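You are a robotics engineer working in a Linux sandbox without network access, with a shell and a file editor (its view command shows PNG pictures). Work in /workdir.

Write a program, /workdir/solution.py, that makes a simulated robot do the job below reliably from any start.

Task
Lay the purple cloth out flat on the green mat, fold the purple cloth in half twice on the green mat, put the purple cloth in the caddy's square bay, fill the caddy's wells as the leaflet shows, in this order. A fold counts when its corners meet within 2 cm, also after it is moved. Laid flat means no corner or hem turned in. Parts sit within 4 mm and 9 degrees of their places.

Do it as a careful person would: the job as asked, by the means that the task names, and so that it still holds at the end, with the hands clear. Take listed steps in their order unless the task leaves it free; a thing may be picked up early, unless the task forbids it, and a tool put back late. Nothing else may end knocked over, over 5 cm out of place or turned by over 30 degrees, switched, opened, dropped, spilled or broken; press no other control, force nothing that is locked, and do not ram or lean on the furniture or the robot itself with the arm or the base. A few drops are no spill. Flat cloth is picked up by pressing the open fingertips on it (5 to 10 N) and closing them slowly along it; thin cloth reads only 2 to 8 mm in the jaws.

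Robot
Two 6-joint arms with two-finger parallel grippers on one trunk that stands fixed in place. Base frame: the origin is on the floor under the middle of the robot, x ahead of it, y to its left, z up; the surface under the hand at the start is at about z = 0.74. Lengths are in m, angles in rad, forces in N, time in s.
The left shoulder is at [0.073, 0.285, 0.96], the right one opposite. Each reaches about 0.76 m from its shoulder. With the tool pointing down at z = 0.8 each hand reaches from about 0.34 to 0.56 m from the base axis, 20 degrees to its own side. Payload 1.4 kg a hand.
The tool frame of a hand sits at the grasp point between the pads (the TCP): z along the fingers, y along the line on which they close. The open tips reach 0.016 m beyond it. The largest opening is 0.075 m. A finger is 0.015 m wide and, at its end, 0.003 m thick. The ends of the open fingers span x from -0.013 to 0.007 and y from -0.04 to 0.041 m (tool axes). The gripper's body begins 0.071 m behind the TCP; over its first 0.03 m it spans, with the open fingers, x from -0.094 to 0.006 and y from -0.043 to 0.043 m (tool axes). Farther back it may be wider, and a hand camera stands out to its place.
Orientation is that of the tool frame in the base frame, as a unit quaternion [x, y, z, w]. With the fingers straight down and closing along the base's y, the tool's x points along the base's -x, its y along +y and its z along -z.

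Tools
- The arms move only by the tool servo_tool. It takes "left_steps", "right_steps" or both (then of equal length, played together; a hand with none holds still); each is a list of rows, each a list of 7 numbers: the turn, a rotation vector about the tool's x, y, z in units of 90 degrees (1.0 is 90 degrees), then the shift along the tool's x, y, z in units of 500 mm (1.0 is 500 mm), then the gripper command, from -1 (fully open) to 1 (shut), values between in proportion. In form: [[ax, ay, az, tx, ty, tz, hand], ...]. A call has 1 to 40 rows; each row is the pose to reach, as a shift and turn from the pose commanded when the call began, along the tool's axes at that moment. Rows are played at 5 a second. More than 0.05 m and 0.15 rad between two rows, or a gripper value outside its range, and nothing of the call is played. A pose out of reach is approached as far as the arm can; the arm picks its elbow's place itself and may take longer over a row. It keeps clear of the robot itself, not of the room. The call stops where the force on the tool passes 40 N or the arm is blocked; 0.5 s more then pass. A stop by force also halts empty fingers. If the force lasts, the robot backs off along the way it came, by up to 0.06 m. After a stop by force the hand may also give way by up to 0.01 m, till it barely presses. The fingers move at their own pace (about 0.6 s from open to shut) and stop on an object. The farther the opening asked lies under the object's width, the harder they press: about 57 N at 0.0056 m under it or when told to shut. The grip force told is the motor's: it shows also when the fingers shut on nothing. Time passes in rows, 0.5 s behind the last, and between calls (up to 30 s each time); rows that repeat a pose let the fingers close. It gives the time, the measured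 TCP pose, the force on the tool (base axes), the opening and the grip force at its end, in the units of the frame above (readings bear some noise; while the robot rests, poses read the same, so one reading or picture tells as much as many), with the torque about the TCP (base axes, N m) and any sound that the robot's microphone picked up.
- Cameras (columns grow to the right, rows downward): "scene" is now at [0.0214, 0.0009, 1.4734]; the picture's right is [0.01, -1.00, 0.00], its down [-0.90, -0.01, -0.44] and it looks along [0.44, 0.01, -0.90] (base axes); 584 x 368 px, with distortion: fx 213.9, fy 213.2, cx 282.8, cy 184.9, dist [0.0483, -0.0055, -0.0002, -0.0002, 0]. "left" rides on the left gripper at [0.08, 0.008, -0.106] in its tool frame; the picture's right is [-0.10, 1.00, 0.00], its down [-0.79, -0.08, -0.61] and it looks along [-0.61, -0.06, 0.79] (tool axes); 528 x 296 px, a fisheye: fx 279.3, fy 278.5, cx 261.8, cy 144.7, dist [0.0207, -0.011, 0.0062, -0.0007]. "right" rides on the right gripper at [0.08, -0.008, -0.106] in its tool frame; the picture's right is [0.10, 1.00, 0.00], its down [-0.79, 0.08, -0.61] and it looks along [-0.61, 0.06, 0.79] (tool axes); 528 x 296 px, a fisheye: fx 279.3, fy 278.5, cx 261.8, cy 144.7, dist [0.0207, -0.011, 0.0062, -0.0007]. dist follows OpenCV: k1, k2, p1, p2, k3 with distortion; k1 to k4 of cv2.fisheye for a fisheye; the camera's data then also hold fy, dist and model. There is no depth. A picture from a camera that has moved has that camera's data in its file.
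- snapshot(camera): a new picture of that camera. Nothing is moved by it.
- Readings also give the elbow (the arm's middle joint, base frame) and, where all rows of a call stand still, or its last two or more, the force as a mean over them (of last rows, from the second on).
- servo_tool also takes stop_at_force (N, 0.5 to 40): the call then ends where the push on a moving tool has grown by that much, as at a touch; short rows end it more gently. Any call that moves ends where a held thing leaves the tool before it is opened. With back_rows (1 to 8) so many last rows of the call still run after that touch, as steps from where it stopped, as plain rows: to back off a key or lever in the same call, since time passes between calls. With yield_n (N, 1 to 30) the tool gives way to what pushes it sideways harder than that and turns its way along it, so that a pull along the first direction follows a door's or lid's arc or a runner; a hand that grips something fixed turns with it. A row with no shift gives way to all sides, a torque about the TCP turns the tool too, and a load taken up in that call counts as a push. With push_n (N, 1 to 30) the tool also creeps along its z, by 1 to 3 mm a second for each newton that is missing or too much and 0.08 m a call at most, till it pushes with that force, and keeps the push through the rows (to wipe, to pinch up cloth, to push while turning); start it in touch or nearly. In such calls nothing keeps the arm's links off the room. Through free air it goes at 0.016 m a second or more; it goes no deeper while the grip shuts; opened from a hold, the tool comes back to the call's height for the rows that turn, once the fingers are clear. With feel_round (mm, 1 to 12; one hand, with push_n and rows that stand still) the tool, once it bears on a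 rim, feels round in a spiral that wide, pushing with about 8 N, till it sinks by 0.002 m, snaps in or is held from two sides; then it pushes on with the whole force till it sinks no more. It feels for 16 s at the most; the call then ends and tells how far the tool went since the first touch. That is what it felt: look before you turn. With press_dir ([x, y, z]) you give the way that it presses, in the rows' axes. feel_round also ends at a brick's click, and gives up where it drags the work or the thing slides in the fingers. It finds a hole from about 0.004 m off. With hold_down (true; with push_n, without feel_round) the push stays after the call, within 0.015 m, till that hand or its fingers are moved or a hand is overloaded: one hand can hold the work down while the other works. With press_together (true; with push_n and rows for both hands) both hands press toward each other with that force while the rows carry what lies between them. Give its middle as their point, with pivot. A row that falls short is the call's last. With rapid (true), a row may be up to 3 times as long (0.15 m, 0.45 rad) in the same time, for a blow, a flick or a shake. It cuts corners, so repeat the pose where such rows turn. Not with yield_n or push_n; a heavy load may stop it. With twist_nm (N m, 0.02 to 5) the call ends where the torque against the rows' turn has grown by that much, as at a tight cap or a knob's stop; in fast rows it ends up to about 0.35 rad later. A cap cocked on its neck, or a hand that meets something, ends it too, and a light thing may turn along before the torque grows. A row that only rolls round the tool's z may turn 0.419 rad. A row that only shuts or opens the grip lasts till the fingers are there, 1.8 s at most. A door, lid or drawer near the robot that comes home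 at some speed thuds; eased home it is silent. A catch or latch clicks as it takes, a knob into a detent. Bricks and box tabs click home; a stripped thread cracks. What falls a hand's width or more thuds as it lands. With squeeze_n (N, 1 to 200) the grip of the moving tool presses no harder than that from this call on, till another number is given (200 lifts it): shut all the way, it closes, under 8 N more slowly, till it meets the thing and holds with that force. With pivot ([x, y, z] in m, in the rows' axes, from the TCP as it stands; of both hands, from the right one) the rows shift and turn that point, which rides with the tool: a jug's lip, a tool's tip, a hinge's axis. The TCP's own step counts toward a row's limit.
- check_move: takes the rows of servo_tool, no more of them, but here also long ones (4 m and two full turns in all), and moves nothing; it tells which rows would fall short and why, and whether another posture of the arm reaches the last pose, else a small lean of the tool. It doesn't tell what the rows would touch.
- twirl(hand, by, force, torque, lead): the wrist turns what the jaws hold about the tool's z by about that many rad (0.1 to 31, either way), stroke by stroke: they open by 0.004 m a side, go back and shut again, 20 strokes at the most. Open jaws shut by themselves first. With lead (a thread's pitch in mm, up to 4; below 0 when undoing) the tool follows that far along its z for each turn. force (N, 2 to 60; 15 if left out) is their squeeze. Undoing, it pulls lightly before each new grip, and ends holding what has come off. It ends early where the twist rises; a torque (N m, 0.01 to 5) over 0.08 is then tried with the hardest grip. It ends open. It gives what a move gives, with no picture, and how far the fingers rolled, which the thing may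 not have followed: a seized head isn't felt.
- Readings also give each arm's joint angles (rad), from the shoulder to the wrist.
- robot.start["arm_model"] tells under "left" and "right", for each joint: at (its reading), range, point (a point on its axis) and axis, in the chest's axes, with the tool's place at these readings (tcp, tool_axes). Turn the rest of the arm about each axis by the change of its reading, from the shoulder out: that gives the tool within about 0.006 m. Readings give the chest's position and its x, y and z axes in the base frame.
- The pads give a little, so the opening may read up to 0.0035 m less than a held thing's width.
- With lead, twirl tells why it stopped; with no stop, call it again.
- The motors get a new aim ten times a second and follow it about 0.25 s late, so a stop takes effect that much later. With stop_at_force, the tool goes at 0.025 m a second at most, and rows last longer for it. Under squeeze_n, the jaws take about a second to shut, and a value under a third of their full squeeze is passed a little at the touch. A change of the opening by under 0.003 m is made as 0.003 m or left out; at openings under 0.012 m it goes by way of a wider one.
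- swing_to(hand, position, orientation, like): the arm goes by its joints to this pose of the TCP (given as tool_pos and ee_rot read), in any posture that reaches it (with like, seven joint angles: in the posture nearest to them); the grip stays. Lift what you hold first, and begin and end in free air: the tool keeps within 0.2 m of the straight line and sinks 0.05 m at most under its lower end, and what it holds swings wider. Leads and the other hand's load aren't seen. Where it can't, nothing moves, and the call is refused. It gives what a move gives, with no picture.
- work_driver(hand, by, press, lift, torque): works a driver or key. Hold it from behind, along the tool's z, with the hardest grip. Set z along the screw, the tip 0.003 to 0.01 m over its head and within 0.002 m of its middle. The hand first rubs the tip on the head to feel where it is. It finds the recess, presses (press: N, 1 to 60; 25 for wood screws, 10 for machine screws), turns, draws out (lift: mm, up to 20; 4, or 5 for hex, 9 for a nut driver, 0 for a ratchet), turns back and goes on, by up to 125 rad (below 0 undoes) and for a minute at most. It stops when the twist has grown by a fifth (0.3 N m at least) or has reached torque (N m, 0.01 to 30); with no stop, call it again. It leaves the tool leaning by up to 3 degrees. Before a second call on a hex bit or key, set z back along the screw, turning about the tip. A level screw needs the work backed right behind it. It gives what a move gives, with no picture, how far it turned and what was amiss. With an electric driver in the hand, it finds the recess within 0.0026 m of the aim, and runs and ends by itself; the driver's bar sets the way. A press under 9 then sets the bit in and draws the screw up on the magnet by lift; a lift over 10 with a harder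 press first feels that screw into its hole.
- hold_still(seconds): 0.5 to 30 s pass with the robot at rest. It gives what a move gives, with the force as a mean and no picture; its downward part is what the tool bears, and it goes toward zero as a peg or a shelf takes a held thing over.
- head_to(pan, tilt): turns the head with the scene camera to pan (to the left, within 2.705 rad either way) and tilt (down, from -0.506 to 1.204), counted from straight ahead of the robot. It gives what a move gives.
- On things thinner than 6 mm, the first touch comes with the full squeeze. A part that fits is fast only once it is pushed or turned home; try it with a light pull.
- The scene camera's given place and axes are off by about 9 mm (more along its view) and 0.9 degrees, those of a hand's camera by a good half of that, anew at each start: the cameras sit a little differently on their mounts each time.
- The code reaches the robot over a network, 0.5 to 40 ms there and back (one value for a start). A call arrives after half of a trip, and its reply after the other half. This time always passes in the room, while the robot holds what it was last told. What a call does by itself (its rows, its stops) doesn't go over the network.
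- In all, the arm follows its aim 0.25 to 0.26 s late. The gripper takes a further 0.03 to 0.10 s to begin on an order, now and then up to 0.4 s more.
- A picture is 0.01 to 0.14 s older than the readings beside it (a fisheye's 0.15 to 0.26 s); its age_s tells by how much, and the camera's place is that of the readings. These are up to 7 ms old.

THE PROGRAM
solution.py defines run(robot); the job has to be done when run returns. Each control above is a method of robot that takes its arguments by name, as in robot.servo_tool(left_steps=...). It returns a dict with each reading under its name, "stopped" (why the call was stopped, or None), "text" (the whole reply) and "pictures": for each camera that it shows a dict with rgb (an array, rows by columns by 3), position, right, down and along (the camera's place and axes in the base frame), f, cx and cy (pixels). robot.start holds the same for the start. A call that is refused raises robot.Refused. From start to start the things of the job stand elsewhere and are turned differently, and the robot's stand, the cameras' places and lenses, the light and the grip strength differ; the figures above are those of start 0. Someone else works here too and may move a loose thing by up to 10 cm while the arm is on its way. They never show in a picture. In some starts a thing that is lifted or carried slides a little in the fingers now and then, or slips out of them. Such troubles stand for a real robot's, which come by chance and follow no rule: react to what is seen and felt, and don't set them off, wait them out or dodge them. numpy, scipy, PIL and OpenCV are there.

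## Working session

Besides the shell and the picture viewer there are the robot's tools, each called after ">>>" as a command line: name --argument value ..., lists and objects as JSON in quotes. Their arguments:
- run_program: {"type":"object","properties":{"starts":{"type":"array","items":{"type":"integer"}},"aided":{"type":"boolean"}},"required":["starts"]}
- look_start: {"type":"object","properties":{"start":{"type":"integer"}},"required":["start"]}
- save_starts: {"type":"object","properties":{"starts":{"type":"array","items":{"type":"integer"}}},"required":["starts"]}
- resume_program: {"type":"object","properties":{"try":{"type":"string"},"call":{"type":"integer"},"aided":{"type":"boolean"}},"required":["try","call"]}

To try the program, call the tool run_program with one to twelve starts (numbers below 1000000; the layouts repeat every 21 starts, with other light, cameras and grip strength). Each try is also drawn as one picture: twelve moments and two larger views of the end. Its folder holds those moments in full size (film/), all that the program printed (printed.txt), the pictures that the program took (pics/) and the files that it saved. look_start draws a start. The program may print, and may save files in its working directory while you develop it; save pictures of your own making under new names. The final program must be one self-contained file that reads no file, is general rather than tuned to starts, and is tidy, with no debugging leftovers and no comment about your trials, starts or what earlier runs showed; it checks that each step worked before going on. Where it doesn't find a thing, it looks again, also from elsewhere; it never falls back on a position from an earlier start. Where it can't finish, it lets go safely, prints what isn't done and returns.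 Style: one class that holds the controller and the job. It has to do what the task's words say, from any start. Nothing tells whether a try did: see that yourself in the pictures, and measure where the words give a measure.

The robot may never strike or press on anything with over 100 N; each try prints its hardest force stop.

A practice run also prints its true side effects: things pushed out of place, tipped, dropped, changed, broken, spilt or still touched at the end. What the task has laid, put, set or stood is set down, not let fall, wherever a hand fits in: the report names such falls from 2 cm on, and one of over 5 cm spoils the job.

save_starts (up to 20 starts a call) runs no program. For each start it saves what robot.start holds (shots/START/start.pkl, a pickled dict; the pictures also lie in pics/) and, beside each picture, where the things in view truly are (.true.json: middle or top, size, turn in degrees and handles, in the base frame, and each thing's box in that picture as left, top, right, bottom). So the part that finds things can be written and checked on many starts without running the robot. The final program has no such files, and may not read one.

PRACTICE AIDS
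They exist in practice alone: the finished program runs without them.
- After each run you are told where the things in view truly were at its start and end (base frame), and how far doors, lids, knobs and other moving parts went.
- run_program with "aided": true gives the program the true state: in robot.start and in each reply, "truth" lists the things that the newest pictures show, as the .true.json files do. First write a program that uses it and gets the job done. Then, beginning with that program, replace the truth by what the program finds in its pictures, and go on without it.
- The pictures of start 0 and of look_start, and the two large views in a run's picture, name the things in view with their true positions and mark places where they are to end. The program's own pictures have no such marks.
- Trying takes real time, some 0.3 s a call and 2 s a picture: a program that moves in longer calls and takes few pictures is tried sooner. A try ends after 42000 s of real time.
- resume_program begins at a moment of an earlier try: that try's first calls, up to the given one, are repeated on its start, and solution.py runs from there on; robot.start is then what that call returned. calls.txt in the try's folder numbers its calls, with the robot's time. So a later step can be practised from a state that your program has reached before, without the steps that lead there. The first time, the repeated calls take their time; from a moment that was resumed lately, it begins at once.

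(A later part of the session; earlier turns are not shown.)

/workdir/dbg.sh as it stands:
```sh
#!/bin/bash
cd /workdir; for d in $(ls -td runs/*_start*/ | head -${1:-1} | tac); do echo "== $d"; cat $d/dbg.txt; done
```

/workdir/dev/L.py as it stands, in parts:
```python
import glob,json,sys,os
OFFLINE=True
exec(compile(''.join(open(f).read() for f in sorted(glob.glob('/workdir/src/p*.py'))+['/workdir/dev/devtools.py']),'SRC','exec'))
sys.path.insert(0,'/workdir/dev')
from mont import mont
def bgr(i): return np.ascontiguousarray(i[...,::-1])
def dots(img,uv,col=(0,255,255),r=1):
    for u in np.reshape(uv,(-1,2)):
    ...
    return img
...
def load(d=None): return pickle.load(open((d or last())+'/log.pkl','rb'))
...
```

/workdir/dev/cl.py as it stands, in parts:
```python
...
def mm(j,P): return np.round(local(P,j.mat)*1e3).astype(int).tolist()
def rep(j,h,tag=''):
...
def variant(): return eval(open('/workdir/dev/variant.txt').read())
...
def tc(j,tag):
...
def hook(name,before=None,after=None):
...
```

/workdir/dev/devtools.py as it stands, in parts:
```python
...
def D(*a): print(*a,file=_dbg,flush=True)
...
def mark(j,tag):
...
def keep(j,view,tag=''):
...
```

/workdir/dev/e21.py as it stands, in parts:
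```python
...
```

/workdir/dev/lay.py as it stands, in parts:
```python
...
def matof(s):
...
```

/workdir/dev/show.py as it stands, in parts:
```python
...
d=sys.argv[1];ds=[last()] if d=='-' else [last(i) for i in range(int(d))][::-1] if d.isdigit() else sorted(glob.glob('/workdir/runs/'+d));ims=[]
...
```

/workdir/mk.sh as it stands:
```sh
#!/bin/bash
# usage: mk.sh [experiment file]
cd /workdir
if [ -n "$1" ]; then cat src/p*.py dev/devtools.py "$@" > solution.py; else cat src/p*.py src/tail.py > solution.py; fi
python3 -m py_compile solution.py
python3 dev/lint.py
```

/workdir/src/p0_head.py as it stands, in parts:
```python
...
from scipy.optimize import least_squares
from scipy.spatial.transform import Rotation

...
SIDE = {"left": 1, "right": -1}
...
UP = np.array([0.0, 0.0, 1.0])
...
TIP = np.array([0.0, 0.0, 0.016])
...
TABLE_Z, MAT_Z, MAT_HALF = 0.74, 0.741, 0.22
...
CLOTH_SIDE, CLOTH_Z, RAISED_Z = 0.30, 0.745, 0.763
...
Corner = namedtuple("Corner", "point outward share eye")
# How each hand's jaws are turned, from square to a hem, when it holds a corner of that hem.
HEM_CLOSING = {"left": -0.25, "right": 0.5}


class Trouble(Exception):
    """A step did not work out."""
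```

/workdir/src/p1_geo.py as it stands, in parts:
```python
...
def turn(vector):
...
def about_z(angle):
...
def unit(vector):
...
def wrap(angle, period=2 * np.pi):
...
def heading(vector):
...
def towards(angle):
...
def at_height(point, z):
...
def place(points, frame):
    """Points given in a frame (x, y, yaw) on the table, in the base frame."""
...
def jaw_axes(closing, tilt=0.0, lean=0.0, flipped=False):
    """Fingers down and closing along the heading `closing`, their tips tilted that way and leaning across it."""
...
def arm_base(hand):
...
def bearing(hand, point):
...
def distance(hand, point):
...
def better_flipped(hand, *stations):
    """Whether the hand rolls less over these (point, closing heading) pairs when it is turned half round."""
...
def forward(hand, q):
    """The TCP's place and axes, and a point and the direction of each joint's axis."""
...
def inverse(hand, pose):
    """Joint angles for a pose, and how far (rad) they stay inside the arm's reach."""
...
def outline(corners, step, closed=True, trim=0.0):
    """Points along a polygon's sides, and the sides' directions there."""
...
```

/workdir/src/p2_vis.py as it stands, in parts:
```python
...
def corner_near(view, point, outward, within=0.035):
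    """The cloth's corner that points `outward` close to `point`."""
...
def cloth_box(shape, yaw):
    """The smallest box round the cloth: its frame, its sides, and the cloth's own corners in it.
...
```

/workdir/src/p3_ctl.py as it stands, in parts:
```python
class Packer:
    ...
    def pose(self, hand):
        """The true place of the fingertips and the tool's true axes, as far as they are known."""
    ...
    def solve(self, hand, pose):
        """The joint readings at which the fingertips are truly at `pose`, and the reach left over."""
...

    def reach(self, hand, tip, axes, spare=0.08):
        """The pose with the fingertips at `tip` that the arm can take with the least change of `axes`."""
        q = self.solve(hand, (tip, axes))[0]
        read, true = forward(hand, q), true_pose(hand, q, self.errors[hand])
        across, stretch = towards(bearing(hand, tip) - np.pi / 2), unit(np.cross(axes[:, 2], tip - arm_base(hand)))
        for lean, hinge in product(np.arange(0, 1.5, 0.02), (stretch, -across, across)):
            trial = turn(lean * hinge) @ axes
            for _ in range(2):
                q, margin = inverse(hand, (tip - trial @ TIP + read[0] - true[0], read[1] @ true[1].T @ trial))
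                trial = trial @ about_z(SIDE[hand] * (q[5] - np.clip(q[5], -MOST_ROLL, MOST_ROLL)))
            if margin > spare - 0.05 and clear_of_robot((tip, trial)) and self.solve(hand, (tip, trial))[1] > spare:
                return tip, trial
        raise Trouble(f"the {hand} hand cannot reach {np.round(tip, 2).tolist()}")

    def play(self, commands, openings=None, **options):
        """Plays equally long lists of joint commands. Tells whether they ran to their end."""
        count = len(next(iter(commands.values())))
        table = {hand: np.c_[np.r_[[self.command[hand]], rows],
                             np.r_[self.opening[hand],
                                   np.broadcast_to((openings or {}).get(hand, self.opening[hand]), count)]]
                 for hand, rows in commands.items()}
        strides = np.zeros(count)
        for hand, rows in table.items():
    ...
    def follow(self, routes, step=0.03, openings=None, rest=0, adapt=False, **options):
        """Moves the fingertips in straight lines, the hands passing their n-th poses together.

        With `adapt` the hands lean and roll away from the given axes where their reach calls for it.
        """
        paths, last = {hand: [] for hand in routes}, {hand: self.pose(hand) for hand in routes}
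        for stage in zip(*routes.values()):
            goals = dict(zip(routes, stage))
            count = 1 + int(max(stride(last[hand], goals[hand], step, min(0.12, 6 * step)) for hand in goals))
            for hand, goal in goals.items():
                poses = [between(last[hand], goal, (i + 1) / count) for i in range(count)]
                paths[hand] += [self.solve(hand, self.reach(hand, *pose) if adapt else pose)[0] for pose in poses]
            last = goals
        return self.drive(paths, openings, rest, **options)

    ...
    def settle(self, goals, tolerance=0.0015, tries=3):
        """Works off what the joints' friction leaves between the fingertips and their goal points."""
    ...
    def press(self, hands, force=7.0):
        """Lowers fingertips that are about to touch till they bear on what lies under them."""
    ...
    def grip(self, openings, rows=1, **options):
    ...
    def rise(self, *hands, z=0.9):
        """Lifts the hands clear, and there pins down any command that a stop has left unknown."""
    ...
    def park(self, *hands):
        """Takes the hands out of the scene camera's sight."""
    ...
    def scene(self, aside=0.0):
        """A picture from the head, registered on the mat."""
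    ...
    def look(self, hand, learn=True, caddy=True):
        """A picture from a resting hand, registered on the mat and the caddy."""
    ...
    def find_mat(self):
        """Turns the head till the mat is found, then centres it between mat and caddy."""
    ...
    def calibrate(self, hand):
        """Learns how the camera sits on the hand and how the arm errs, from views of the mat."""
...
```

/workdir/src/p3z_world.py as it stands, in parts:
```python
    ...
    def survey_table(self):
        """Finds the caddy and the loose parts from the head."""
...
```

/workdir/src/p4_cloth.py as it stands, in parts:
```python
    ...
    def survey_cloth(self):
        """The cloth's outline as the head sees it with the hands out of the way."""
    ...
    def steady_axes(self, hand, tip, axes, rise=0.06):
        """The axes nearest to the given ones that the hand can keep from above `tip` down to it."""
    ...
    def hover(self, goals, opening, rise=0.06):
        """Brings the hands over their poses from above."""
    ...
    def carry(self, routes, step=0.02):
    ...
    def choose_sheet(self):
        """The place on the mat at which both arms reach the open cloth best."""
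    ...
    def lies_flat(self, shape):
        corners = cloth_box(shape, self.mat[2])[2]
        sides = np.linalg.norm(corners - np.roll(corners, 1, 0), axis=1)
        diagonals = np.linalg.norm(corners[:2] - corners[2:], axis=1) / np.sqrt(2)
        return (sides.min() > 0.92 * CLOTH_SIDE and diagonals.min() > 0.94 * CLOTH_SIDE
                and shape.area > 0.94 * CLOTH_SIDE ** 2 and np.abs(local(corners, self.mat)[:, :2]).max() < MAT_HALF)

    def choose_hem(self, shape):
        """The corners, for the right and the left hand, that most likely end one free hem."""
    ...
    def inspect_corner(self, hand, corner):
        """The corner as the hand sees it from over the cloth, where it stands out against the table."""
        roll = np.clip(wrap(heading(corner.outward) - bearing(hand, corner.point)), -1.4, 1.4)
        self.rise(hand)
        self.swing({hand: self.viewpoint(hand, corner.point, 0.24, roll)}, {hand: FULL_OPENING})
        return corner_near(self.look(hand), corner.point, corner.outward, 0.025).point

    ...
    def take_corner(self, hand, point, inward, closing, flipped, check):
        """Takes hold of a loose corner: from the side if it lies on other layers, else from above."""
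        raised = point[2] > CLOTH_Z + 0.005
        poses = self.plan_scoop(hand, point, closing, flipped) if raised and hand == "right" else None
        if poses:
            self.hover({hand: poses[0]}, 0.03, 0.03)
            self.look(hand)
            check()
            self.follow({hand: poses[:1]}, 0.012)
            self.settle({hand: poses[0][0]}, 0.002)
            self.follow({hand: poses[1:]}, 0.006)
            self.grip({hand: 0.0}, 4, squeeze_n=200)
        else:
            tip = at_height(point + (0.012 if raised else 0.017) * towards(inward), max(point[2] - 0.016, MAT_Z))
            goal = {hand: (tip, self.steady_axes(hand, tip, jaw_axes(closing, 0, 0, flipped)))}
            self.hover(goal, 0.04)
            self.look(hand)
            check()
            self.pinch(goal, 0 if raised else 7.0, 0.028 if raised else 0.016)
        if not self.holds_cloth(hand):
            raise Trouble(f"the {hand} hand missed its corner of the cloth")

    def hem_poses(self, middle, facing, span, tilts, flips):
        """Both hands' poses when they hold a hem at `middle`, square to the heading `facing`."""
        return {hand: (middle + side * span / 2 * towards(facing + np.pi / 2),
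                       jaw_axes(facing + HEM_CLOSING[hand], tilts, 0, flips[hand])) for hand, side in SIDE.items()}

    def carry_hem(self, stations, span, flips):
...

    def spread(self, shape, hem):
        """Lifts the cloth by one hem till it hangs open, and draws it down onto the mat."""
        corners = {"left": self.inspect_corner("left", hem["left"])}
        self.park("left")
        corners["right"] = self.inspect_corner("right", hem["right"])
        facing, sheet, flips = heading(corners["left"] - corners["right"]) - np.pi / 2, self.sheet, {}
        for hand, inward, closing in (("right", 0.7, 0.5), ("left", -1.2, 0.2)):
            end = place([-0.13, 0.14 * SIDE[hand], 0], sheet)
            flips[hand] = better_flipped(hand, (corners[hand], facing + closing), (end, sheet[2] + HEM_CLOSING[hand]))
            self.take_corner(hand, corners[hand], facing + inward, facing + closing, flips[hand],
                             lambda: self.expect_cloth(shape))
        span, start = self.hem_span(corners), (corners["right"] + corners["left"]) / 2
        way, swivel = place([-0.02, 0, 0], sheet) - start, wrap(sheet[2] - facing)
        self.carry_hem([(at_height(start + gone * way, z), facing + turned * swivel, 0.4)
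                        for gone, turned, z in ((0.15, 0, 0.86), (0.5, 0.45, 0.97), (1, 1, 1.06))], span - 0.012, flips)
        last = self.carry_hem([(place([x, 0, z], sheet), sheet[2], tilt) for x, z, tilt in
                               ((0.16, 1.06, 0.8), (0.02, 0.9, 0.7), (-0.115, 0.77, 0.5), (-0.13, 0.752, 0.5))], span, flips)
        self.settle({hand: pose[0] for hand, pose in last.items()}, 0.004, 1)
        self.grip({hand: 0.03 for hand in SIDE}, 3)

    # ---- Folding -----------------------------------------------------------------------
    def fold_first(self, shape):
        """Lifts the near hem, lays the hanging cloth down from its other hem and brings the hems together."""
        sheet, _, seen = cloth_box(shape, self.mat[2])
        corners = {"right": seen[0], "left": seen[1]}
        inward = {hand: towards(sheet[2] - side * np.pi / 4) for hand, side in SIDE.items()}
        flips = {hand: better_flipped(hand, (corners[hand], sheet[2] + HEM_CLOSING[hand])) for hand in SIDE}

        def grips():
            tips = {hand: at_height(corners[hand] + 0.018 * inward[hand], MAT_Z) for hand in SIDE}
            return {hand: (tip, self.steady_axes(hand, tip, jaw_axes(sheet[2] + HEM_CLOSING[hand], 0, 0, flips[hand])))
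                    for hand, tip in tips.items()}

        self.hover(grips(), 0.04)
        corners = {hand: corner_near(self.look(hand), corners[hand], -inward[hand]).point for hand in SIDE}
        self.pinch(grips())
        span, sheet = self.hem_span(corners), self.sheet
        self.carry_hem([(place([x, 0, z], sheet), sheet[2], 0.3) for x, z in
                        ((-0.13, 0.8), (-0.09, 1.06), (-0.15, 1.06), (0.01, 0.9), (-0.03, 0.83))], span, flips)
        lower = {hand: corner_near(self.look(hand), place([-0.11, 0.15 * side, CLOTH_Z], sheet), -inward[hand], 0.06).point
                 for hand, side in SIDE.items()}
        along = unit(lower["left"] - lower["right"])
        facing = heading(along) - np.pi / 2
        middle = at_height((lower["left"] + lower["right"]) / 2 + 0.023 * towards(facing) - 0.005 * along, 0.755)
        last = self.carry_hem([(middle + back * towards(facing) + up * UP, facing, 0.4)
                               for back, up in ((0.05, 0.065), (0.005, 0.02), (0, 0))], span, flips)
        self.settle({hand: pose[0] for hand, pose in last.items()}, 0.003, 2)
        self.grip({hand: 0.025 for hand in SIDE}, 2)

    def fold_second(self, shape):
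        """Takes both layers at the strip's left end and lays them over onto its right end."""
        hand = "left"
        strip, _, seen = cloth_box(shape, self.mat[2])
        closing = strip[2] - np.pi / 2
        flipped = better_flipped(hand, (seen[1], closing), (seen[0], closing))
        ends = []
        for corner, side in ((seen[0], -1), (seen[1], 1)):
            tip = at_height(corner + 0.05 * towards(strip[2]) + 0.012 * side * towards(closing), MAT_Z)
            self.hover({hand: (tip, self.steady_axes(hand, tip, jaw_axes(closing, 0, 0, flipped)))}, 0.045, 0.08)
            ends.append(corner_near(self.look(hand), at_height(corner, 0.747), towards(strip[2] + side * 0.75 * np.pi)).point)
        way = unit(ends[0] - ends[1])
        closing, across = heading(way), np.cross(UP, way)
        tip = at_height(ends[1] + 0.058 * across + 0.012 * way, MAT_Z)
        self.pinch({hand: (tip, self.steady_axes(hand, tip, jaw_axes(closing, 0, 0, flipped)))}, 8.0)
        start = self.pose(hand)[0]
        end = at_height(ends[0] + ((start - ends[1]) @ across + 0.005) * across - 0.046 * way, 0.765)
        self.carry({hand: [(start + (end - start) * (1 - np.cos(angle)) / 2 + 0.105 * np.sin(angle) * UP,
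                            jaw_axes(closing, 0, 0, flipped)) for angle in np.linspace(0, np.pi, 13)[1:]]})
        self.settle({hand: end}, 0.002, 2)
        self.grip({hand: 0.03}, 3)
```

View /workdir/view/a.png

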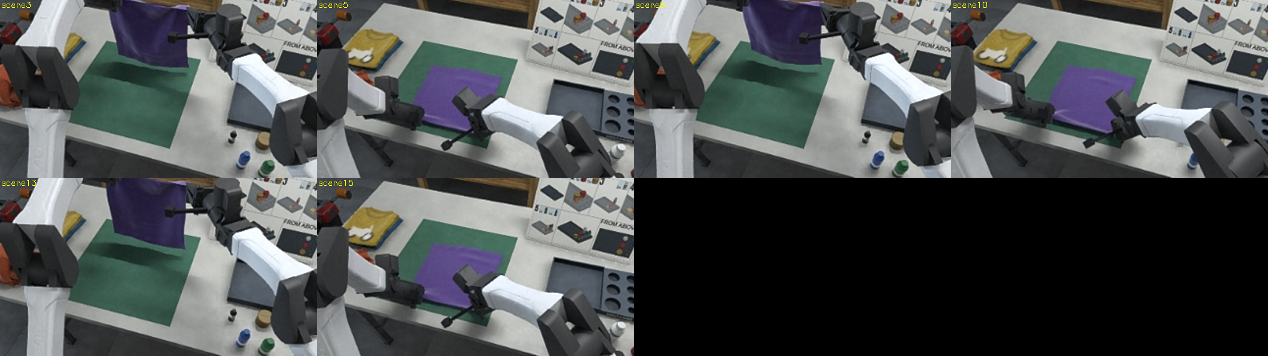

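```bash
cd /workdir; cat > dev/ed.py <<'E'
import glob
def sub(*pairs):
    for a,b in zip(pairs[::2],pairs[1::2]):
        hit=[f for f in glob.glob('/workdir/src/*.py') if a in open(f).read()]
        if not hit: print('MISSING:',a[:70])
        for f in hit: s=open(f).read(); open(f,'w').write(s.replace(a,b))
def cut(a,z,b):
    hit=[f for f in glob.glob('/workdir/src/*.py') if a in open(f).read()]
    assert len(hit)==1,(a,hit); s=open(hit[0]).read(); i=s.index(a); k=s.index(z,i+1) if z else len(s)
    open(hit[0],'w').write(s[:i]+b+s[k:])
E
cd dev; python3 - <<'E'
from ed import *
sub("def reach(self, hand, tip, axes, spare=0.08):","def reach(self, hand, tip, axes, spare=0.08, give=0.0):",
'''        raise Trouble(f"the {hand} hand cannot reach''','''        if give > 0:
            return self.reach(hand, tip + 0.006 * unit(arm_base(hand) + [0.3, 0, 0] - tip), axes, spare, give - 0.006)
        raise Trouble(f"the {hand} hand cannot reach''',
'''can take with the least change of `axes`."""''','''can take with the least change of `axes`.

        Where no axes will do, the tips may fall short by up to `give`.
        """''',
"self.reach(hand, *pose) if adapt else pose)[0] for pose in poses]","self.reach(hand, *pose, give=0.03) if adapt else pose)[0]\n                                for pose in poses]",
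'''# How each hand's jaws are turned, from square to a hem, when it holds a corner of that hem.
HEM_CLOSING = {"left": -0.25, "right": 0.5}
''','', " + HEM_CLOSING[hand]","",
'''(1, 1, 1.06))], span - 0.012, flips)
        last = self.carry_hem([(place([x, 0, z], sheet), sheet[2], tilt) for x, z, tilt in
                               ((0.16, 1.06, 0.8), (0.02, 0.9, 0.7), (-0.115, 0.77, 0.5), (-0.13, 0.752, 0.5))], span, flips)
''','''(1, 1, 1.06))], span - 0.012, flips)
        far = max([0.12] + [x for x in np.arange(0.12, 0.191, 0.005) if all(
            distance(hand, place([x, 0.14 * side, 0], sheet)) < 0.77 for hand, side in SIDE.items())])
        self.carry_hem([(place([far, 0, 1.04], sheet), sheet[2], 0.8)], span, flips)
        self.reply = self.robot.hold_still(seconds=1.0)
        last = self.carry_hem([(place([x, 0, z], sheet), sheet[2], tilt) for x, z, tilt in
                               ((0.08, 0.975, 0.7), (0, 0.905, 0.6), (-0.07, 0.83, 0.5), (-0.13, 0.752, 0.5))], span, flips)
''',
'''        self.carry_hem([(place([x, 0, z], sheet), sheet[2], 0.3) for x, z in
                        ((-0.13, 0.8), (-0.09, 1.06), (-0.15, 1.06), (0.01, 0.9), (-0.03, 0.83))], span, flips)
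''','''        self.carry_hem([(place([x, 0, z], sheet), sheet[2], 0.3) for x, z in
                        ((-0.13, 0.8), (-0.09, 1.05), (-0.15, 1.045))], span, flips)
        self.reply = self.robot.hold_still(seconds=1.0)
        self.carry_hem([(place([x, 0, z], sheet), sheet[2], 0.3) for x, z in
                        ((-0.05, 0.98), (0.05, 0.88), (0.02, 0.845), (-0.03, 0.825))], span, flips)
''',
"tip = at_height(corner + 0.05 * towards(strip[2]) + 0.012 * side * towards(closing), MAT_Z)","tip = at_height(corner, MAT_Z)",
"0.045, 0.08)","0.045, 0.07)")
E
cd ..; ./mk.sh dev/cl.py dev/e21.py
```

```text
(no output)
```

>>> run_program --starts '[24,11,19]' --aided true

```text
start 24: the program ran to its end; ended at 228 s after 129 calls; force stops 0; side effects: none; picture: runs/031_start24/film.png
truly, at the start (base frame, m): purple cloth middle [0.547, 0.027, 0.749], its own corners [[0.631, -0.041, 0.762], [0.375, 0.091, 0.766], [0.43, 0.075, 0.748], [0.718, 0.041, 0.743]], 43% lying open; green mat top [0.633, 0.309, 0.741], turned -97.0 degrees; caddy's square bay top [0.605, -0.17, 0.745], turned -97.0 degrees; wax tin middle [0.457, -0.186, 0.76], turned -97.0 degrees; chrome paste tin middle [0.376, -0.358, 0.76], turned -109.0 degrees; alloy polish bottle middle [0.419, -0.284, 0.782], turned -168.0 degrees; touch-up paint bottle middle [0.451, -0.083, 0.77], turned -45.0 degrees; visor spray bottle middle [0.367, -0.117, 0.785], turned 2.0 degrees; saddle soap bottle middle [0.354, -0.186, 0.78], turned 33.0 degrees; spoke brush middle [0.329, -0.271, 0.777], turned 82.0 degrees; caddy middle [0.598, -0.231, 0.755], turned -97.0 degrees
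truly, at the end (base frame, m): purple cloth middle [0.513, 0.212, 0.755], its own corners [[0.45, 0.136, 0.754], [0.437, 0.144, 0.761], [0.447, 0.152, 0.766], [0.435, 0.142, 0.747]], 28% lying open; caddy's square bay top [0.605, -0.17, 0.745], turned -97.0 degrees; chrome paste tin middle [0.376, -0.358, 0.76], turned -109.0 degrees; alloy polish bottle middle [0.419, -0.284, 0.782], turned -168.0 degrees; touch-up paint bottle middle [0.451, -0.083, 0.77], turned -45.0 degrees; spoke brush middle [0.329, -0.271, 0.777], turned 82.0 degrees

start 11: the program ran to its end; ended at 72 s after 44 calls; force stops 0; side effects: none; picture: runs/031_start11/film.png
truly, at the start (base frame, m): purple cloth middle [0.531, -0.209, 0.749], its own corners [[0.628, -0.255, 0.762], [0.349, -0.187, 0.766], [0.405, -0.189, 0.748], [0.693, -0.155, 0.743]], 43% lying open; green mat top [0.549, 0.085, 0.741], turned -83.0 degrees; caddy's square bay top [0.633, -0.387, 0.745], turned -83.0 degrees; wax tin middle [0.412, -0.489, 0.76], turned 68.0 degrees; chrome paste tin middle [0.462, -0.358, 0.76], turned -9.0 degrees; alloy polish bottle middle [0.499, -0.573, 0.782], turned 27.0 degrees; touch-up paint bottle middle [0.444, -0.639, 0.77], turned 32.0 degrees; visor spray bottle middle [0.435, -0.583, 0.785], turned -165.0 degrees; saddle soap bottle middle [0.396, -0.343, 0.78], turned -105.0 degrees; spoke brush middle [0.495, -0.501, 0.777], turned 171.0 degrees
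truly, at the end (base frame, m): purple cloth middle [0.531, -0.209, 0.749], its own corners [[0.628, -0.255, 0.762], [0.349, -0.187, 0.766], [0.405, -0.189, 0.748], [0.693, -0.155, 0.743]], 43% lying open; caddy's square bay top [0.633, -0.387, 0.745], turned -83.0 degrees; wax tin middle [0.412, -0.489, 0.76], turned 68.0 degrees; chrome paste tin middle [0.462, -0.358, 0.76], turned -9.0 degrees; alloy polish bottle middle [0.499, -0.573, 0.782], turned 27.0 degrees; touch-up paint bottle middle [0.444, -0.639, 0.77], turned 32.0 degrees; visor spray bottle middle [0.435, -0.583, 0.785], turned -165.0 degrees; saddle soap bottle middle [0.396, -0.343, 0.78], turned -105.0 degrees; spoke brush middle [0.495, -0.501, 0.777], turned 171.0 degrees

start 19: the program ran to its end; ended at 116 s after 69 calls; force stops 0; side effects: pk cloth is still touched; picture: runs/031_start19/film.png
truly, at the start (base frame, m): purple cloth middle [0.477, 0.059, 0.749], its own corners [[0.584, 0.065, 0.762], [0.306, -0.009, 0.766], [0.357, 0.016, 0.748], [0.594, 0.184, 0.743]], 43% lying open; green mat top [0.352, 0.326, 0.741], turned -55.0 degrees; caddy's square bay top [0.651, -0.049, 0.745], turned -55.0 degrees; wax tin middle [0.549, -0.165, 0.76], turned -64.0 degrees; chrome paste tin middle [0.569, -0.356, 0.76], turned 127.0 degrees; alloy polish bottle middle [0.506, -0.255, 0.782], turned -2.0 degrees; touch-up paint bottle middle [0.423, -0.13, 0.77], turned 67.0 degrees; visor spray bottle middle [0.578, -0.227, 0.785], turned 84.0 degrees; saddle soap bottle middle [0.474, -0.201, 0.78], turned 53.0 degrees; spoke brush middle [0.474, -0.079, 0.777], turned 132.0 degrees
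truly, at the end (base frame, m): purple cloth middle [0.475, 0.063, 0.75], its own corners [[0.574, 0.08, 0.787], [0.308, -0.011, 0.766], [0.359, 0.015, 0.748], [0.591, 0.188, 0.743]], 42% lying open; green mat top [0.352, 0.326, 0.741], turned -55.0 degrees; caddy's square bay top [0.651, -0.049, 0.745], turned -55.0 degrees; wax tin middle [0.549, -0.165, 0.76], turned -64.0 degrees; chrome paste tin middle [0.569, -0.356, 0.76], turned 127.0 degrees; alloy polish bottle middle [0.506, -0.255, 0.782], turned -2.0 degrees; touch-up paint bottle middle [0.423, -0.13, 0.77], turned 67.0 degrees; visor spray bottle middle [0.578, -0.227, 0.785], turned 84.0 degrees; saddle soap bottle middle [0.474, -0.201, 0.78], turned 53.0 degrees; spoke brush middle [0.474, -0.079, 0.777], turned 132.0 degrees; caddy middle [0.686, -0.099, 0.755], turned -55.0 degrees; polishing kit leaflet middle [0.889, 0.093, 0.873], turned -56.0 degrees
```

```bash
cd /workdir; sed -i 's#cat $d/dbg.txt#cat $d/dbg.txt | tr -d ,#' dbg.sh; ./dbg.sh 3
```

```text
== runs/031_start11/
sheet [-36 48 0]
MARK cal 39 t 61
EXC Trouble('a corner of the cloth is not where it was expected') ['experiment:1346' 'spread:1200' 'inspect_corner:1135' 'corner_near:538']
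MARK end 42 t 69
== runs/031_start19/
sheet [-12 -48 0]
MARK cal 40 t 64
 corner [40 -345 763]
 took right tip [39 -312 769] w 4.5 F [0.5 1.4 0.5] y_z 0.56 x_z -0.40 n 58
  ! 60 servo_tool None [('left hand out of reach approached as far as the arm can' 'row 1 (row 1: the arm would meet the other arm; short by 0.031 m and 0.017 rad)')]
  ! 64 servo_tool None [('left hand out of reach approached as far as the arm can' 'row 1 (row 1: the arm would meet the other arm; short by 0.02 m and 0.017 rad)')]
  ! 65 servo_tool None [('left hand out of reach approached as far as the arm can' 'row 1 (row 1: the arm would meet the other arm; short by 0.044 m and 0.0 rad)')]
  ! 66 servo_tool None [('left hand out of reach approached as far as the arm can' 'row 1 (row 1: the arm would meet the other arm; short by 0.019 m and 0.017 rad)')]
 pinched left tip [-219 -249 899] w 0.0 F [0.5 -0.3 0.0] y_z -0.01 x_z 0.00 n 67
EXC Trouble('the left hand missed its corner of the cloth') ['experiment:1346' 'spread:1207' 'take_corner:1180']
MARK end 67 t 114
== runs/031_start24/
sheet [-48 -48 0]
MARK cal 39 t 62
 corner [41 -345 763]
 took right tip [42 -312 775] w 2.9 F [-1.7 -0.8 0.4] y_z 0.70 x_z -0.07 n 58
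 pinched left tip [-218 -237 743] w 3.2 F [-0.8 1.1 3.7] y_z 0.00 x_z 0.01 n 68
 corner [-226 -238 763]
 took left tip [-218 -237 743] w 3.2 F [-0.8 1.1 3.7] y_z 0.00 x_z 0.01 n 68
 span 0.281 [[-226 -238 763] [41 -345 763]]
laid [[-202 -203 744] [-215 91 748] [84 108 744] [90 -193 744]] open 0.97 top 0.757
False [[-202 -196 745] [-212 88 745] [82 106 745] [88 -188 745]] 0.9393777777777796
MARK laid 77 t 135
 pinched left tip [-186 83 743] w 4.0 F [1.1 1.3 8.7] y_z -0.06 x_z 0.00 n 91
 pinched right tip [-190 -187 749] w 2.3 F [-1.9 -2.5 3.7] y_z -0.21 x_z -0.32 n 91
 span 0.273 [[-214 93 745] [-201 -204 745]]
fold1 [[-161 -194 760] [-190 98 752] [-185 111 745] [-177 -190 747]] open 0.54 top 0.763
MARK fold1 105 t 188
 pinched left tip [-124 96 747] w 6.9 F [-1.7 -0.8 8.1] y_z 0.00 x_z -0.00 n 121
fold2 [[-161 -194 754] [-175 -187 761] [-166 -178 766] [-176 -190 747]] open 0.28 top 0.788
MARK fold2 127 t 225
MARK end 127 t 225
```

```bash
cd /workdir; cat >> src/p1_geo.py <<'E'


def arm_points(hand, q):
    """Points along the middle of an arm, from the shoulder to the fingertips and the camera."""
    point, axes, joints = forward(hand, q)
    chain = [joint[0] for joint in joints[1:5]] + [point + axes @ spot for spot in ([-0.044, 0, -0.085], [0.08, 0, -0.11], TIP)]
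    return outline(chain, 0.015, closed=False)[0]
E
cd dev; python3 - <<'E'
from lay import *
from scipy.spatial.distance import cdist
st=pickle.load(open('/workdir/runs/031_start19/state_end.pkl','rb'))
L,R=[arm_points(h,st['command'][h]) for h in('left','right')]; d=cdist(L,R); i,k=np.unravel_index(d.argmin(),d.shape); print(d.min(),L[i],i,R[k],k,len(L))
for h in SIDE: print(np.round([j[0] for j in forward(h,st['command'][h])[2]][1:5],3).tolist())
for s in range(21):
    m=matof(s); A=place([.04,-.313,.77],m); B=place([-.218,-.237,.75],m)
    u=unit(at_height(A-.1*towards(m[2]+1.6)-arm_base('right'),0)); o=B-arm_base('right'); print(s,'%.2f/%.2f'%(o@u,np.cross(u,o)[2]),end='; ')
E
python3 show.py '031_start[12][14]' 4 .6 'inspect_corner l' scene7 scene10 scene12 fold_second
```

```text
0.12132123814991486 [0.355  0.0203 1.0081] 41 [ 0.4166 -0.0842  1.0033] 26 59
[[0.075, 0.286, 0.96], [0.176, 0.192, 1.185], [0.358, 0.021, 1.155], [0.358, 0.021, 1.081]]
[[0.077, -0.29, 0.96], [0.292, -0.159, 1.04], [0.502, -0.033, 0.978], [0.542, -0.008, 0.921]]
0 0.20/0.17; 1 0.19/0.13; 2 0.38/0.25; 3 0.44/0.27; 4 0.44/0.30; 5 0.37/0.22; 6 0.16/0.16; 7 0.39/0.24; 8 0.42/0.29; 9 0.36/0.17; 10 0.42/0.28; 11 0.29/0.14; 12 0.18/0.15; 13 0.25/0.12; 14 0.41/0.26; 15 0.44/0.28; 16 0.26/0.15; 17 0.45/0.29; 18 0.18/0.16; 19 0.37/0.15; 20 0.28/0.13; 
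```

View /workdir/view/a.png

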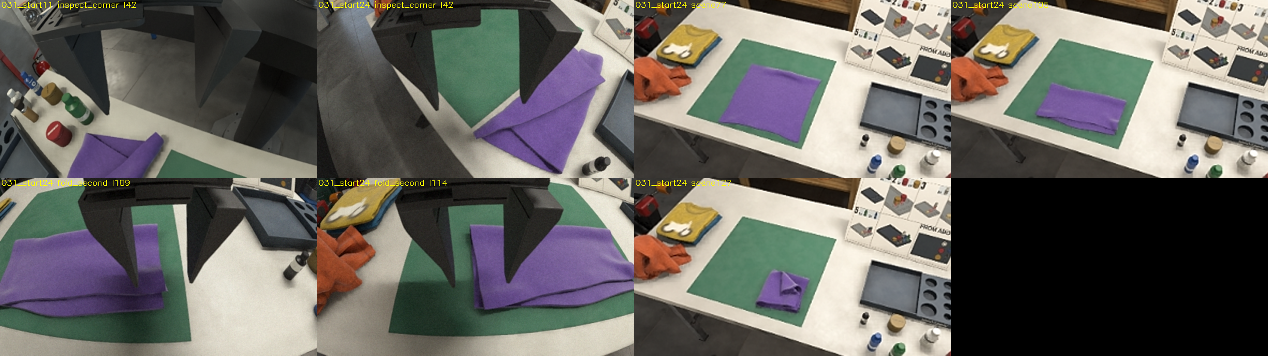

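```bash
cd /workdir/dev; python3 - <<'E'
from ed import *
sub("from scipy.spatial.transform","from scipy.spatial.distance import cdist\nfrom scipy.spatial.transform",
"roll = np.clip(wrap(heading(corner.outward) - bearing(hand, corner.point)), -1.4, 1.4)",
"sight = towards(heading(corner.point - corner.eye)) + 0.7 * corner.outward\n        roll = np.clip(wrap(heading(sight) - bearing(hand, corner.point)), -1.4, 1.4)",
'''            goal = {hand: (tip, self.steady_axes(hand, tip, jaw_axes(closing, 0, 0, flipped)))}
''','''            for lean in np.arange(0, 0.6, 0.05):
                axes = turn(lean * towards(bearing(hand, tip) - np.pi / 2)) @ jaw_axes(closing, 0, 0, flipped)
                goal = {hand: (tip, self.steady_axes(hand, tip, axes))}
                if min(self.elbow_room(hand, (at_height(tip, z), goal[hand][1])) for z in (0.75, 0.82, 0.9)) > 0.145:
                    break
''',
'''    def play(self''','''    def elbow_room(self, hand, pose):
        """How far the middle of the arm would stay from that of the other arm."""
        other = "left" if hand == "right" else "right"
        return cdist(arm_points(hand, self.solve(hand, pose)[0]), arm_points(other, self.joints(other))).min()

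    def play(self''',
"shape.area > 0.94","shape.area > 0.91")
cut("    def hem_poses","    def spread",'''    def hem_hold(self, corners, flips):
        """How the hands hold a hem: each fingertips' place as seen from its middle (x into the cloth), and each flip."""
        axes = about_z(heading(corners["left"] - corners["right"]) - np.pi / 2)
        hold = {}
        for hand, side in SIDE.items():
            x, y, _ = (self.pose(hand)[0] - corners[hand]) @ axes
            hold[hand] = np.array([np.clip(x, 0.008, 0.035), side * (CLOTH_SIDE / 2 - np.clip(-side * y, 0.005, 0.03)), 0]), flips[hand]
        return hold

    def carry_hem(self, hold, frame, stations, slack=0.0):
        """Carries the hem's middle through stations (x and z in `frame`, and the hands' tilt)."""
        routes = {hand: [(place([x, -slack * SIDE[hand], z] + spot, frame), jaw_axes(frame[2], tilt, 0, flipped))
                         for x, z, tilt in stations] for hand, (spot, flipped) in hold.items()}
        self.carry(routes)
        return {hand: route[-1][0] for hand, route in routes.items()}

''')
cut("        span, start = self.hem_span","    # ---- Folding",'''        hold = self.hem_hold(corners, flips)
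        start = np.r_[(corners["right"] + corners["left"])[:2] / 2, sheet[2] + wrap(facing - sheet[2])]
        for gone, turned, z in ((0.15, 0, 0.86), (0.5, 0.45, 0.97), (1, 1, 1.06)):
            self.carry_hem(hold, start + (sheet - start) * [gone, gone, turned], [(-0.03 * gone, z, 0.4)], 0.006)
        far = max([0.11] + [x for x in np.arange(0.11, 0.161, 0.005) if all(
            distance(hand, place(spot + [x, 0, 0], sheet)) < 0.775 for hand, (spot, _) in hold.items())])
        self.carry_hem(hold, sheet, [(far, 1.04, 0.8)])
        self.reply = self.robot.hold_still(seconds=1.0)
        tips = self.carry_hem(hold, sheet, [(0.06, 0.975, 0.7), (-0.02, 0.905, 0.6), (-0.09, 0.83, 0.5), (-0.148, 0.752, 0.5)])
        self.settle(tips, 0.004, 1)
        self.grip({hand: 0.03 for hand in SIDE}, 3)

''')
cut("        span, sheet = self.hem_span","    def fold_second",'''        hold, sheet = self.hem_hold(corners, flips), self.sheet
        self.carry_hem(hold, sheet, [(-0.15, 0.8, 0.3), (-0.11, 1.05, 0.3), (-0.16, 1.045, 0.3)])
        self.reply = self.robot.hold_still(seconds=1.0)
        self.carry_hem(hold, sheet, [(-0.07, 0.98, 0.3), (0.015, 0.89, 0.3), (-0.05, 0.86, 0.3)])
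        lower = {hand: corner_near(self.look(hand), place([-0.12, 0.15 * side, CLOTH_Z], sheet), -inward[hand], 0.06).point
                 for hand, side in SIDE.items()}
        hem = np.r_[(lower["left"] + lower["right"])[:2] / 2, heading(lower["left"] - lower["right"]) - np.pi / 2]
        hem[:2] = place([0, -0.005, 0], hem)[:2]
        self.settle(self.carry_hem(hold, hem, [(0.04, 0.835, 0.4), (0.008, 0.79, 0.4), (0, 0.755, 0.4)]), 0.003, 2)
        self.grip({hand: 0.025 for hand in SIDE}, 2)

''')
E
cd ..; cat > dev/e23.py <<'E'
hook('pinch',after=lambda j,r,g,*a: [rep(j,h,' pinched') for h in g])
def fold2(self,shape,v):
        hand = "left"
        strip, _, seen = cloth_box(shape, self.mat[2])
        closing = strip[2] - np.pi / 2
        flipped = better_flipped(hand, (seen[1], closing), (seen[0], closing))
        ends = []
        for corner, side in ((seen[0], -1), (seen[1], 1)):
            tip = at_height(corner, MAT_Z)
            self.hover({hand: (tip, self.steady_axes(hand, tip, jaw_axes(closing, 0, 0, flipped)))}, 0.045, 0.07)
            ends.append(corner_near(self.look(hand), at_height(corner, 0.747), towards(strip[2] + side * 0.75 * np.pi)).point)
        way = unit(ends[0] - ends[1]); closing, across = heading(way), np.cross(UP, way)
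        edge=at_height(ends[1]+v['o']*across,MAT_Z)
        R=self.steady_axes(hand,edge+.02*way,jaw_axes(closing,v['tilt'],0,flipped),.03); y=R[:,1]*np.sign(R[:,1]@way); w=(v['depth']+.007)/(y@way)
        tip=edge-.007*way+y*w/2
        self.follow({hand:[(tip+.035*UP,R)]},openings={hand:w},adapt=True); self.follow({hand:[(tip+.015*UP,R)]},.01); self.settle({hand:tip+.015*UP},.002)
        self.follow({hand:[(tip,R)]},.01); self.press([hand],7); rep(self,hand,' down')
        p,A,_=forward(hand,self.command[hand]); K=np.linspace(0,1,6)[1:]
        self.play({hand:[inverse(hand,(p+k*(y*w/2*[v['stay'],v['stay'],-1]),A))[0] for k in K]},{hand:w*(1-K)}); rep(self,hand,' bit')
        start = self.pose(hand)[0]; inset=(start-edge)@way; D(' inset %.3f'%inset,mm(self,ends))
        end = at_height(ends[0] + ((start - ends[1]) @ across) * across - (inset+v['out']) * way, 0.768)
        P=[(start + (end - start) * (1 - np.cos(a)) / 2 + v['h'] * np.sin(a) * UP, jaw_axes(closing, np.interp(a,[0,1.5,3.2],[v['tilt'],v['end'],v['end']]), 0, flipped)) for a in np.linspace(0, np.pi, 13)[1:]]
        self.carry({hand:P[:6]}); keep(self,self.scene(),'Xtop'); tc(self,'top'); self.carry({hand:P[6:]})
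        self.settle({hand: end}, 0.002, 2); keep(self,self.look(hand),'Xend'); tc(self,'end'); rep(self,hand)
        self.grip({hand: 0.03}, 3); self.rise(hand,z=.85); keep(self,self.look(hand),'Xafter')
def experiment(j):
    j.park(); j.find_mat(); V=variant(); v=min(V.items(),key=lambda e:np.linalg.norm(j.mat[:2]-e[0]))[1]; D(v)
    for h in SIDE: j.calibrate(h); j.park(h)
    j.survey_table(); j.sheet=j.choose_sheet()
    s=j.survey_cloth(); mark(j,'cal'); j.spread(s,j.choose_hem(s))
    s=j.survey_cloth(); tc(j,'laid %d'%j.lies_flat(s)); mark(j,'laid')
    j.fold_first(s); s=j.survey_cloth(); keep(j,s.view,'Xf1'); tc(j,'fold1'); mark(j,'fold1')
    fold2(j,s,v); s=j.survey_cloth(); tc(j,'fold2'); mark(j,'fold2')
E
cat > dev/variant.txt <<'E'
{(.55,.08):dict(o=.075,tilt=.45,depth=.022,stay=1,out=.01,h=.115,end=-.5),(.35,.33):dict(o=.075,tilt=0.05,depth=.03,stay=0,out=.025,h=.115,end=-.6),(.57,.38):dict(o=.07,tilt=.45,depth=.022,stay=1,out=.01,h=.115,end=-.6)}
E
./mk.sh dev/cl.py dev/e23.py
```

```text
(no output)
```

>>> run_program --starts '[11,19,17]' --aided true

```text
start 11: the program ran to its end; ended at 117 s after 69 calls; force stops 0; side effects: pk cloth is still touched; picture: runs/032_start11/film.png
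truly, at the start (base frame, m): purple cloth middle [0.531, -0.209, 0.749], its own corners [[0.628, -0.255, 0.762], [0.349, -0.187, 0.766], [0.405, -0.189, 0.748], [0.693, -0.155, 0.743]], 43% lying open; green mat top [0.549, 0.085, 0.741], turned -83.0 degrees; caddy's square bay top [0.633, -0.387, 0.745], turned -83.0 degrees; wax tin middle [0.412, -0.489, 0.76], turned 68.0 degrees; chrome paste tin middle [0.462, -0.358, 0.76], turned -9.0 degrees; alloy polish bottle middle [0.499, -0.573, 0.782], turned 27.0 degrees; touch-up paint bottle middle [0.444, -0.639, 0.77], turned 32.0 degrees; visor spray bottle middle [0.435, -0.583, 0.785], turned -165.0 degrees; saddle soap bottle middle [0.396, -0.343, 0.78], turned -105.0 degrees; spoke brush middle [0.495, -0.501, 0.777], turned 171.0 degrees
truly, at the end (base frame, m): purple cloth middle [0.515, -0.177, 0.769], its own corners [[0.63, -0.192, 0.862], [0.357, -0.127, 0.828], [0.405, -0.147, 0.803], [0.684, -0.175, 0.743]], 38% lying open; green mat top [0.549, 0.085, 0.741], turned -83.0 degrees; caddy's square bay top [0.633, -0.387, 0.745], turned -83.0 degrees; wax tin middle [0.412, -0.489, 0.76], turned 68.0 degrees; chrome paste tin middle [0.462, -0.358, 0.76], turned -9.0 degrees; alloy polish bottle middle [0.499, -0.573, 0.782], turned 27.0 degrees; touch-up paint bottle middle [0.444, -0.639, 0.77], turned 32.0 degrees; visor spray bottle middle [0.435, -0.583, 0.785], turned -165.0 degrees; saddle soap bottle middle [0.396, -0.343, 0.78], turned -105.0 degrees; spoke brush middle [0.495, -0.501, 0.777], turned 171.0 degrees; caddy middle [0.64, -0.448, 0.755], turned -83.0 degrees; polishing kit leaflet middle [0.893, -0.375, 0.873], turned -80.0 degrees

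start 19: the program ran to its end; ended at 113 s after 69 calls; force stops 0; side effects: pk cloth is still touched; picture: runs/032_start19/film.png
truly, at the start (base frame, m): purple cloth middle [0.477, 0.059, 0.749], its own corners [[0.584, 0.065, 0.762], [0.306, -0.009, 0.766], [0.357, 0.016, 0.748], [0.594, 0.184, 0.743]], 43% lying open; green mat top [0.352, 0.326, 0.741], turned -55.0 degrees; caddy's square bay top [0.651, -0.049, 0.745], turned -55.0 degrees; wax tin middle [0.549, -0.165, 0.76], turned -64.0 degrees; chrome paste tin middle [0.569, -0.356, 0.76], turned 127.0 degrees; alloy polish bottle middle [0.506, -0.255, 0.782], turned -2.0 degrees; touch-up paint bottle middle [0.423, -0.13, 0.77], turned 67.0 degrees; visor spray bottle middle [0.578, -0.227, 0.785], turned 84.0 degrees; saddle soap bottle middle [0.474, -0.201, 0.78], turned 53.0 degrees; spoke brush middle [0.474, -0.079, 0.777], turned 132.0 degrees
truly, at the end (base frame, m): purple cloth middle [0.476, 0.063, 0.75], its own corners [[0.574, 0.079, 0.786], [0.302, 0.003, 0.747], [0.36, 0.015, 0.748], [0.593, 0.186, 0.743]], 42% lying open; green mat top [0.352, 0.326, 0.741], turned -55.0 degrees; caddy's square bay top [0.651, -0.049, 0.745], turned -55.0 degrees; wax tin middle [0.549, -0.165, 0.76], turned -64.0 degrees; chrome paste tin middle [0.569, -0.356, 0.76], turned 127.0 degrees; alloy polish bottle middle [0.506, -0.255, 0.782], turned -2.0 degrees; touch-up paint bottle middle [0.423, -0.13, 0.77], turned 67.0 degrees; visor spray bottle middle [0.578, -0.227, 0.785], turned 84.0 degrees; saddle soap bottle middle [0.474, -0.201, 0.78], turned 53.0 degrees; spoke brush middle [0.474, -0.079, 0.777], turned 132.0 degrees; caddy middle [0.686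, -0.099, 0.755], turned -55.0 degrees; polishing kit leaflet middle [0.889, 0.093, 0.873], turned -56.0 degrees

start 17: the program ran to its end; ended at 230 s after 140 calls; force stops 0; side effects: none; picture: runs/032_start17/film.png
truly, at the start (base frame, m): purple cloth middle [0.489, 0.094, 0.749], its own corners [[0.573, 0.027, 0.762], [0.317, 0.157, 0.766], [0.371, 0.142, 0.748], [0.659, 0.109, 0.743]], 43% lying open; green mat top [0.574, 0.376, 0.741], turned -97.0 degrees; caddy's square bay top [0.547, -0.103, 0.745], turned -97.0 degrees; wax tin middle [0.394, -0.046, 0.76], turned 115.0 degrees; chrome paste tin middle [0.305, -0.215, 0.76], turned 105.0 degrees; alloy polish bottle middle [0.362, -0.145, 0.782], turned 16.0 degrees; touch-up paint bottle middle [0.297, -0.124, 0.77], turned 53.0 degrees; visor spray bottle middle [0.376, -0.301, 0.785], turned -156.0 degrees; saddle soap bottle middle [0.306, -0.041, 0.78], turned -69.0 degrees; spoke brush middle [0.387, -0.24, 0.777], turned -69.0 degrees
truly, at the end (base frame, m): purple cloth middle [0.445, 0.285, 0.756], its own corners [[0.364, 0.23, 0.75], [0.37, 0.213, 0.757], [0.371, 0.232, 0.766], [0.366, 0.224, 0.744]], 28% lying open; green mat top [0.574, 0.376, 0.741], turned -97.0 degrees; caddy's square bay top [0.547, -0.103, 0.745], turned -97.0 degrees; wax tin middle [0.394, -0.046, 0.76], turned 115.0 degrees; visor spray bottle middle [0.376, -0.301, 0.785], turned -156.0 degrees
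```

```bash
cd /workdir; ./dbg.sh 3; cd dev; python3 show.py 3 4 .6 ^X
```

```text
== runs/032_start19/
{'o': 0.075 'tilt': 0.05 'depth': 0.03 'stay': 0 'out': 0.025 'h': 0.115 'end': -0.6}
MARK cal 39 t 63
 pinched left tip [-213 -229 744] w 0.0 F [-0.4 1.1 1.7] y_z -0.41 x_z -0.13 n 67
EXC Trouble('the left hand missed its corner of the cloth') ['experiment:1380' 'spread:1225' 'take_corner:1198']
MARK end 67 t 110
== runs/032_start11/
{'o': 0.075 'tilt': 0.45 'depth': 0.022 'stay': 1 'out': 0.01 'h': 0.115 'end': -0.5}
MARK cal 39 t 61
 pinched left tip [-214 -235 746] w 3.8 F [0.2 -1.3 2.6] y_z -0.25 x_z -0.18 n 66
  ! 67 servo_tool None [('left hand out of reach approached as far as the arm can' 'row 6 (row 6: the arm would meet the other arm; short by 0.005 m and 0.017 rad)')]
EXC Trouble('an arm was held up while it carried the cloth') ['experiment:1380' 'spread:1230' 'carry_hem:1213' 'carry:1090']
MARK end 67 t 114
== runs/032_start17/
{'o': 0.07 'tilt': 0.45 'depth': 0.022 'stay': 1 'out': 0.01 'h': 0.115 'end': -0.6}
MARK cal 40 t 61
 pinched left tip [-219 -237 744] w 3.9 F [-0.2 0.8 1.1] y_z 0.00 x_z 0.01 n 67
laid 1 [[-186 -198 744] [-214 91 747] [80 110 744] [115 -183 744]] open 0.97 top 0.749
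MARK laid 78 t 136
 pinched left tip [-188 80 744] w 3.6 F [0.7 0.3 7.2] y_z -0.05 x_z 0.01 n 93
 pinched right tip [-168 -176 748] w 2.4 F [-2.9 -5.6 5.4] y_z -0.24 x_z -0.44 n 93
fold1 [[-190 -175 750] [-160 116 753] [-170 122 744] [-189 -176 744]] open 0.53 top 0.767
MARK fold1 107 t 193
 down left tip [-102 110 746] w 29.7 F [-0.1 1.1 7.5] y_z -0.30 x_z -0.15 n 124
 bit left tip [-99 110 746] w 6.6 F [3.8 5.9 11.0] y_z -0.28 x_z -0.18 n 125
 inset 0.008 [[-188 -174 747] [-170 122 747]]
top [[-190 -170 750] [-145 -80 850] [-171 -30 873] [-189 -176 745]] open 0.33 top 0.88
end [[-191 -170 750] [-178 -187 760] [-175 -161 789] [-189 -176 745]] open 0.27 top 0.789
 left tip [-116 -162 767] w 3.3 F [0.4 -1.1 -0.2] y_z 0.56 x_z 0.00 n 131
fold2 [[-191 -170 750] [-183 -186 757] [-184 -167 766] [-189 -176 744]] open 0.28 top 0.787
MARK fold2 138 t 228
MARK end 138 t 228
```

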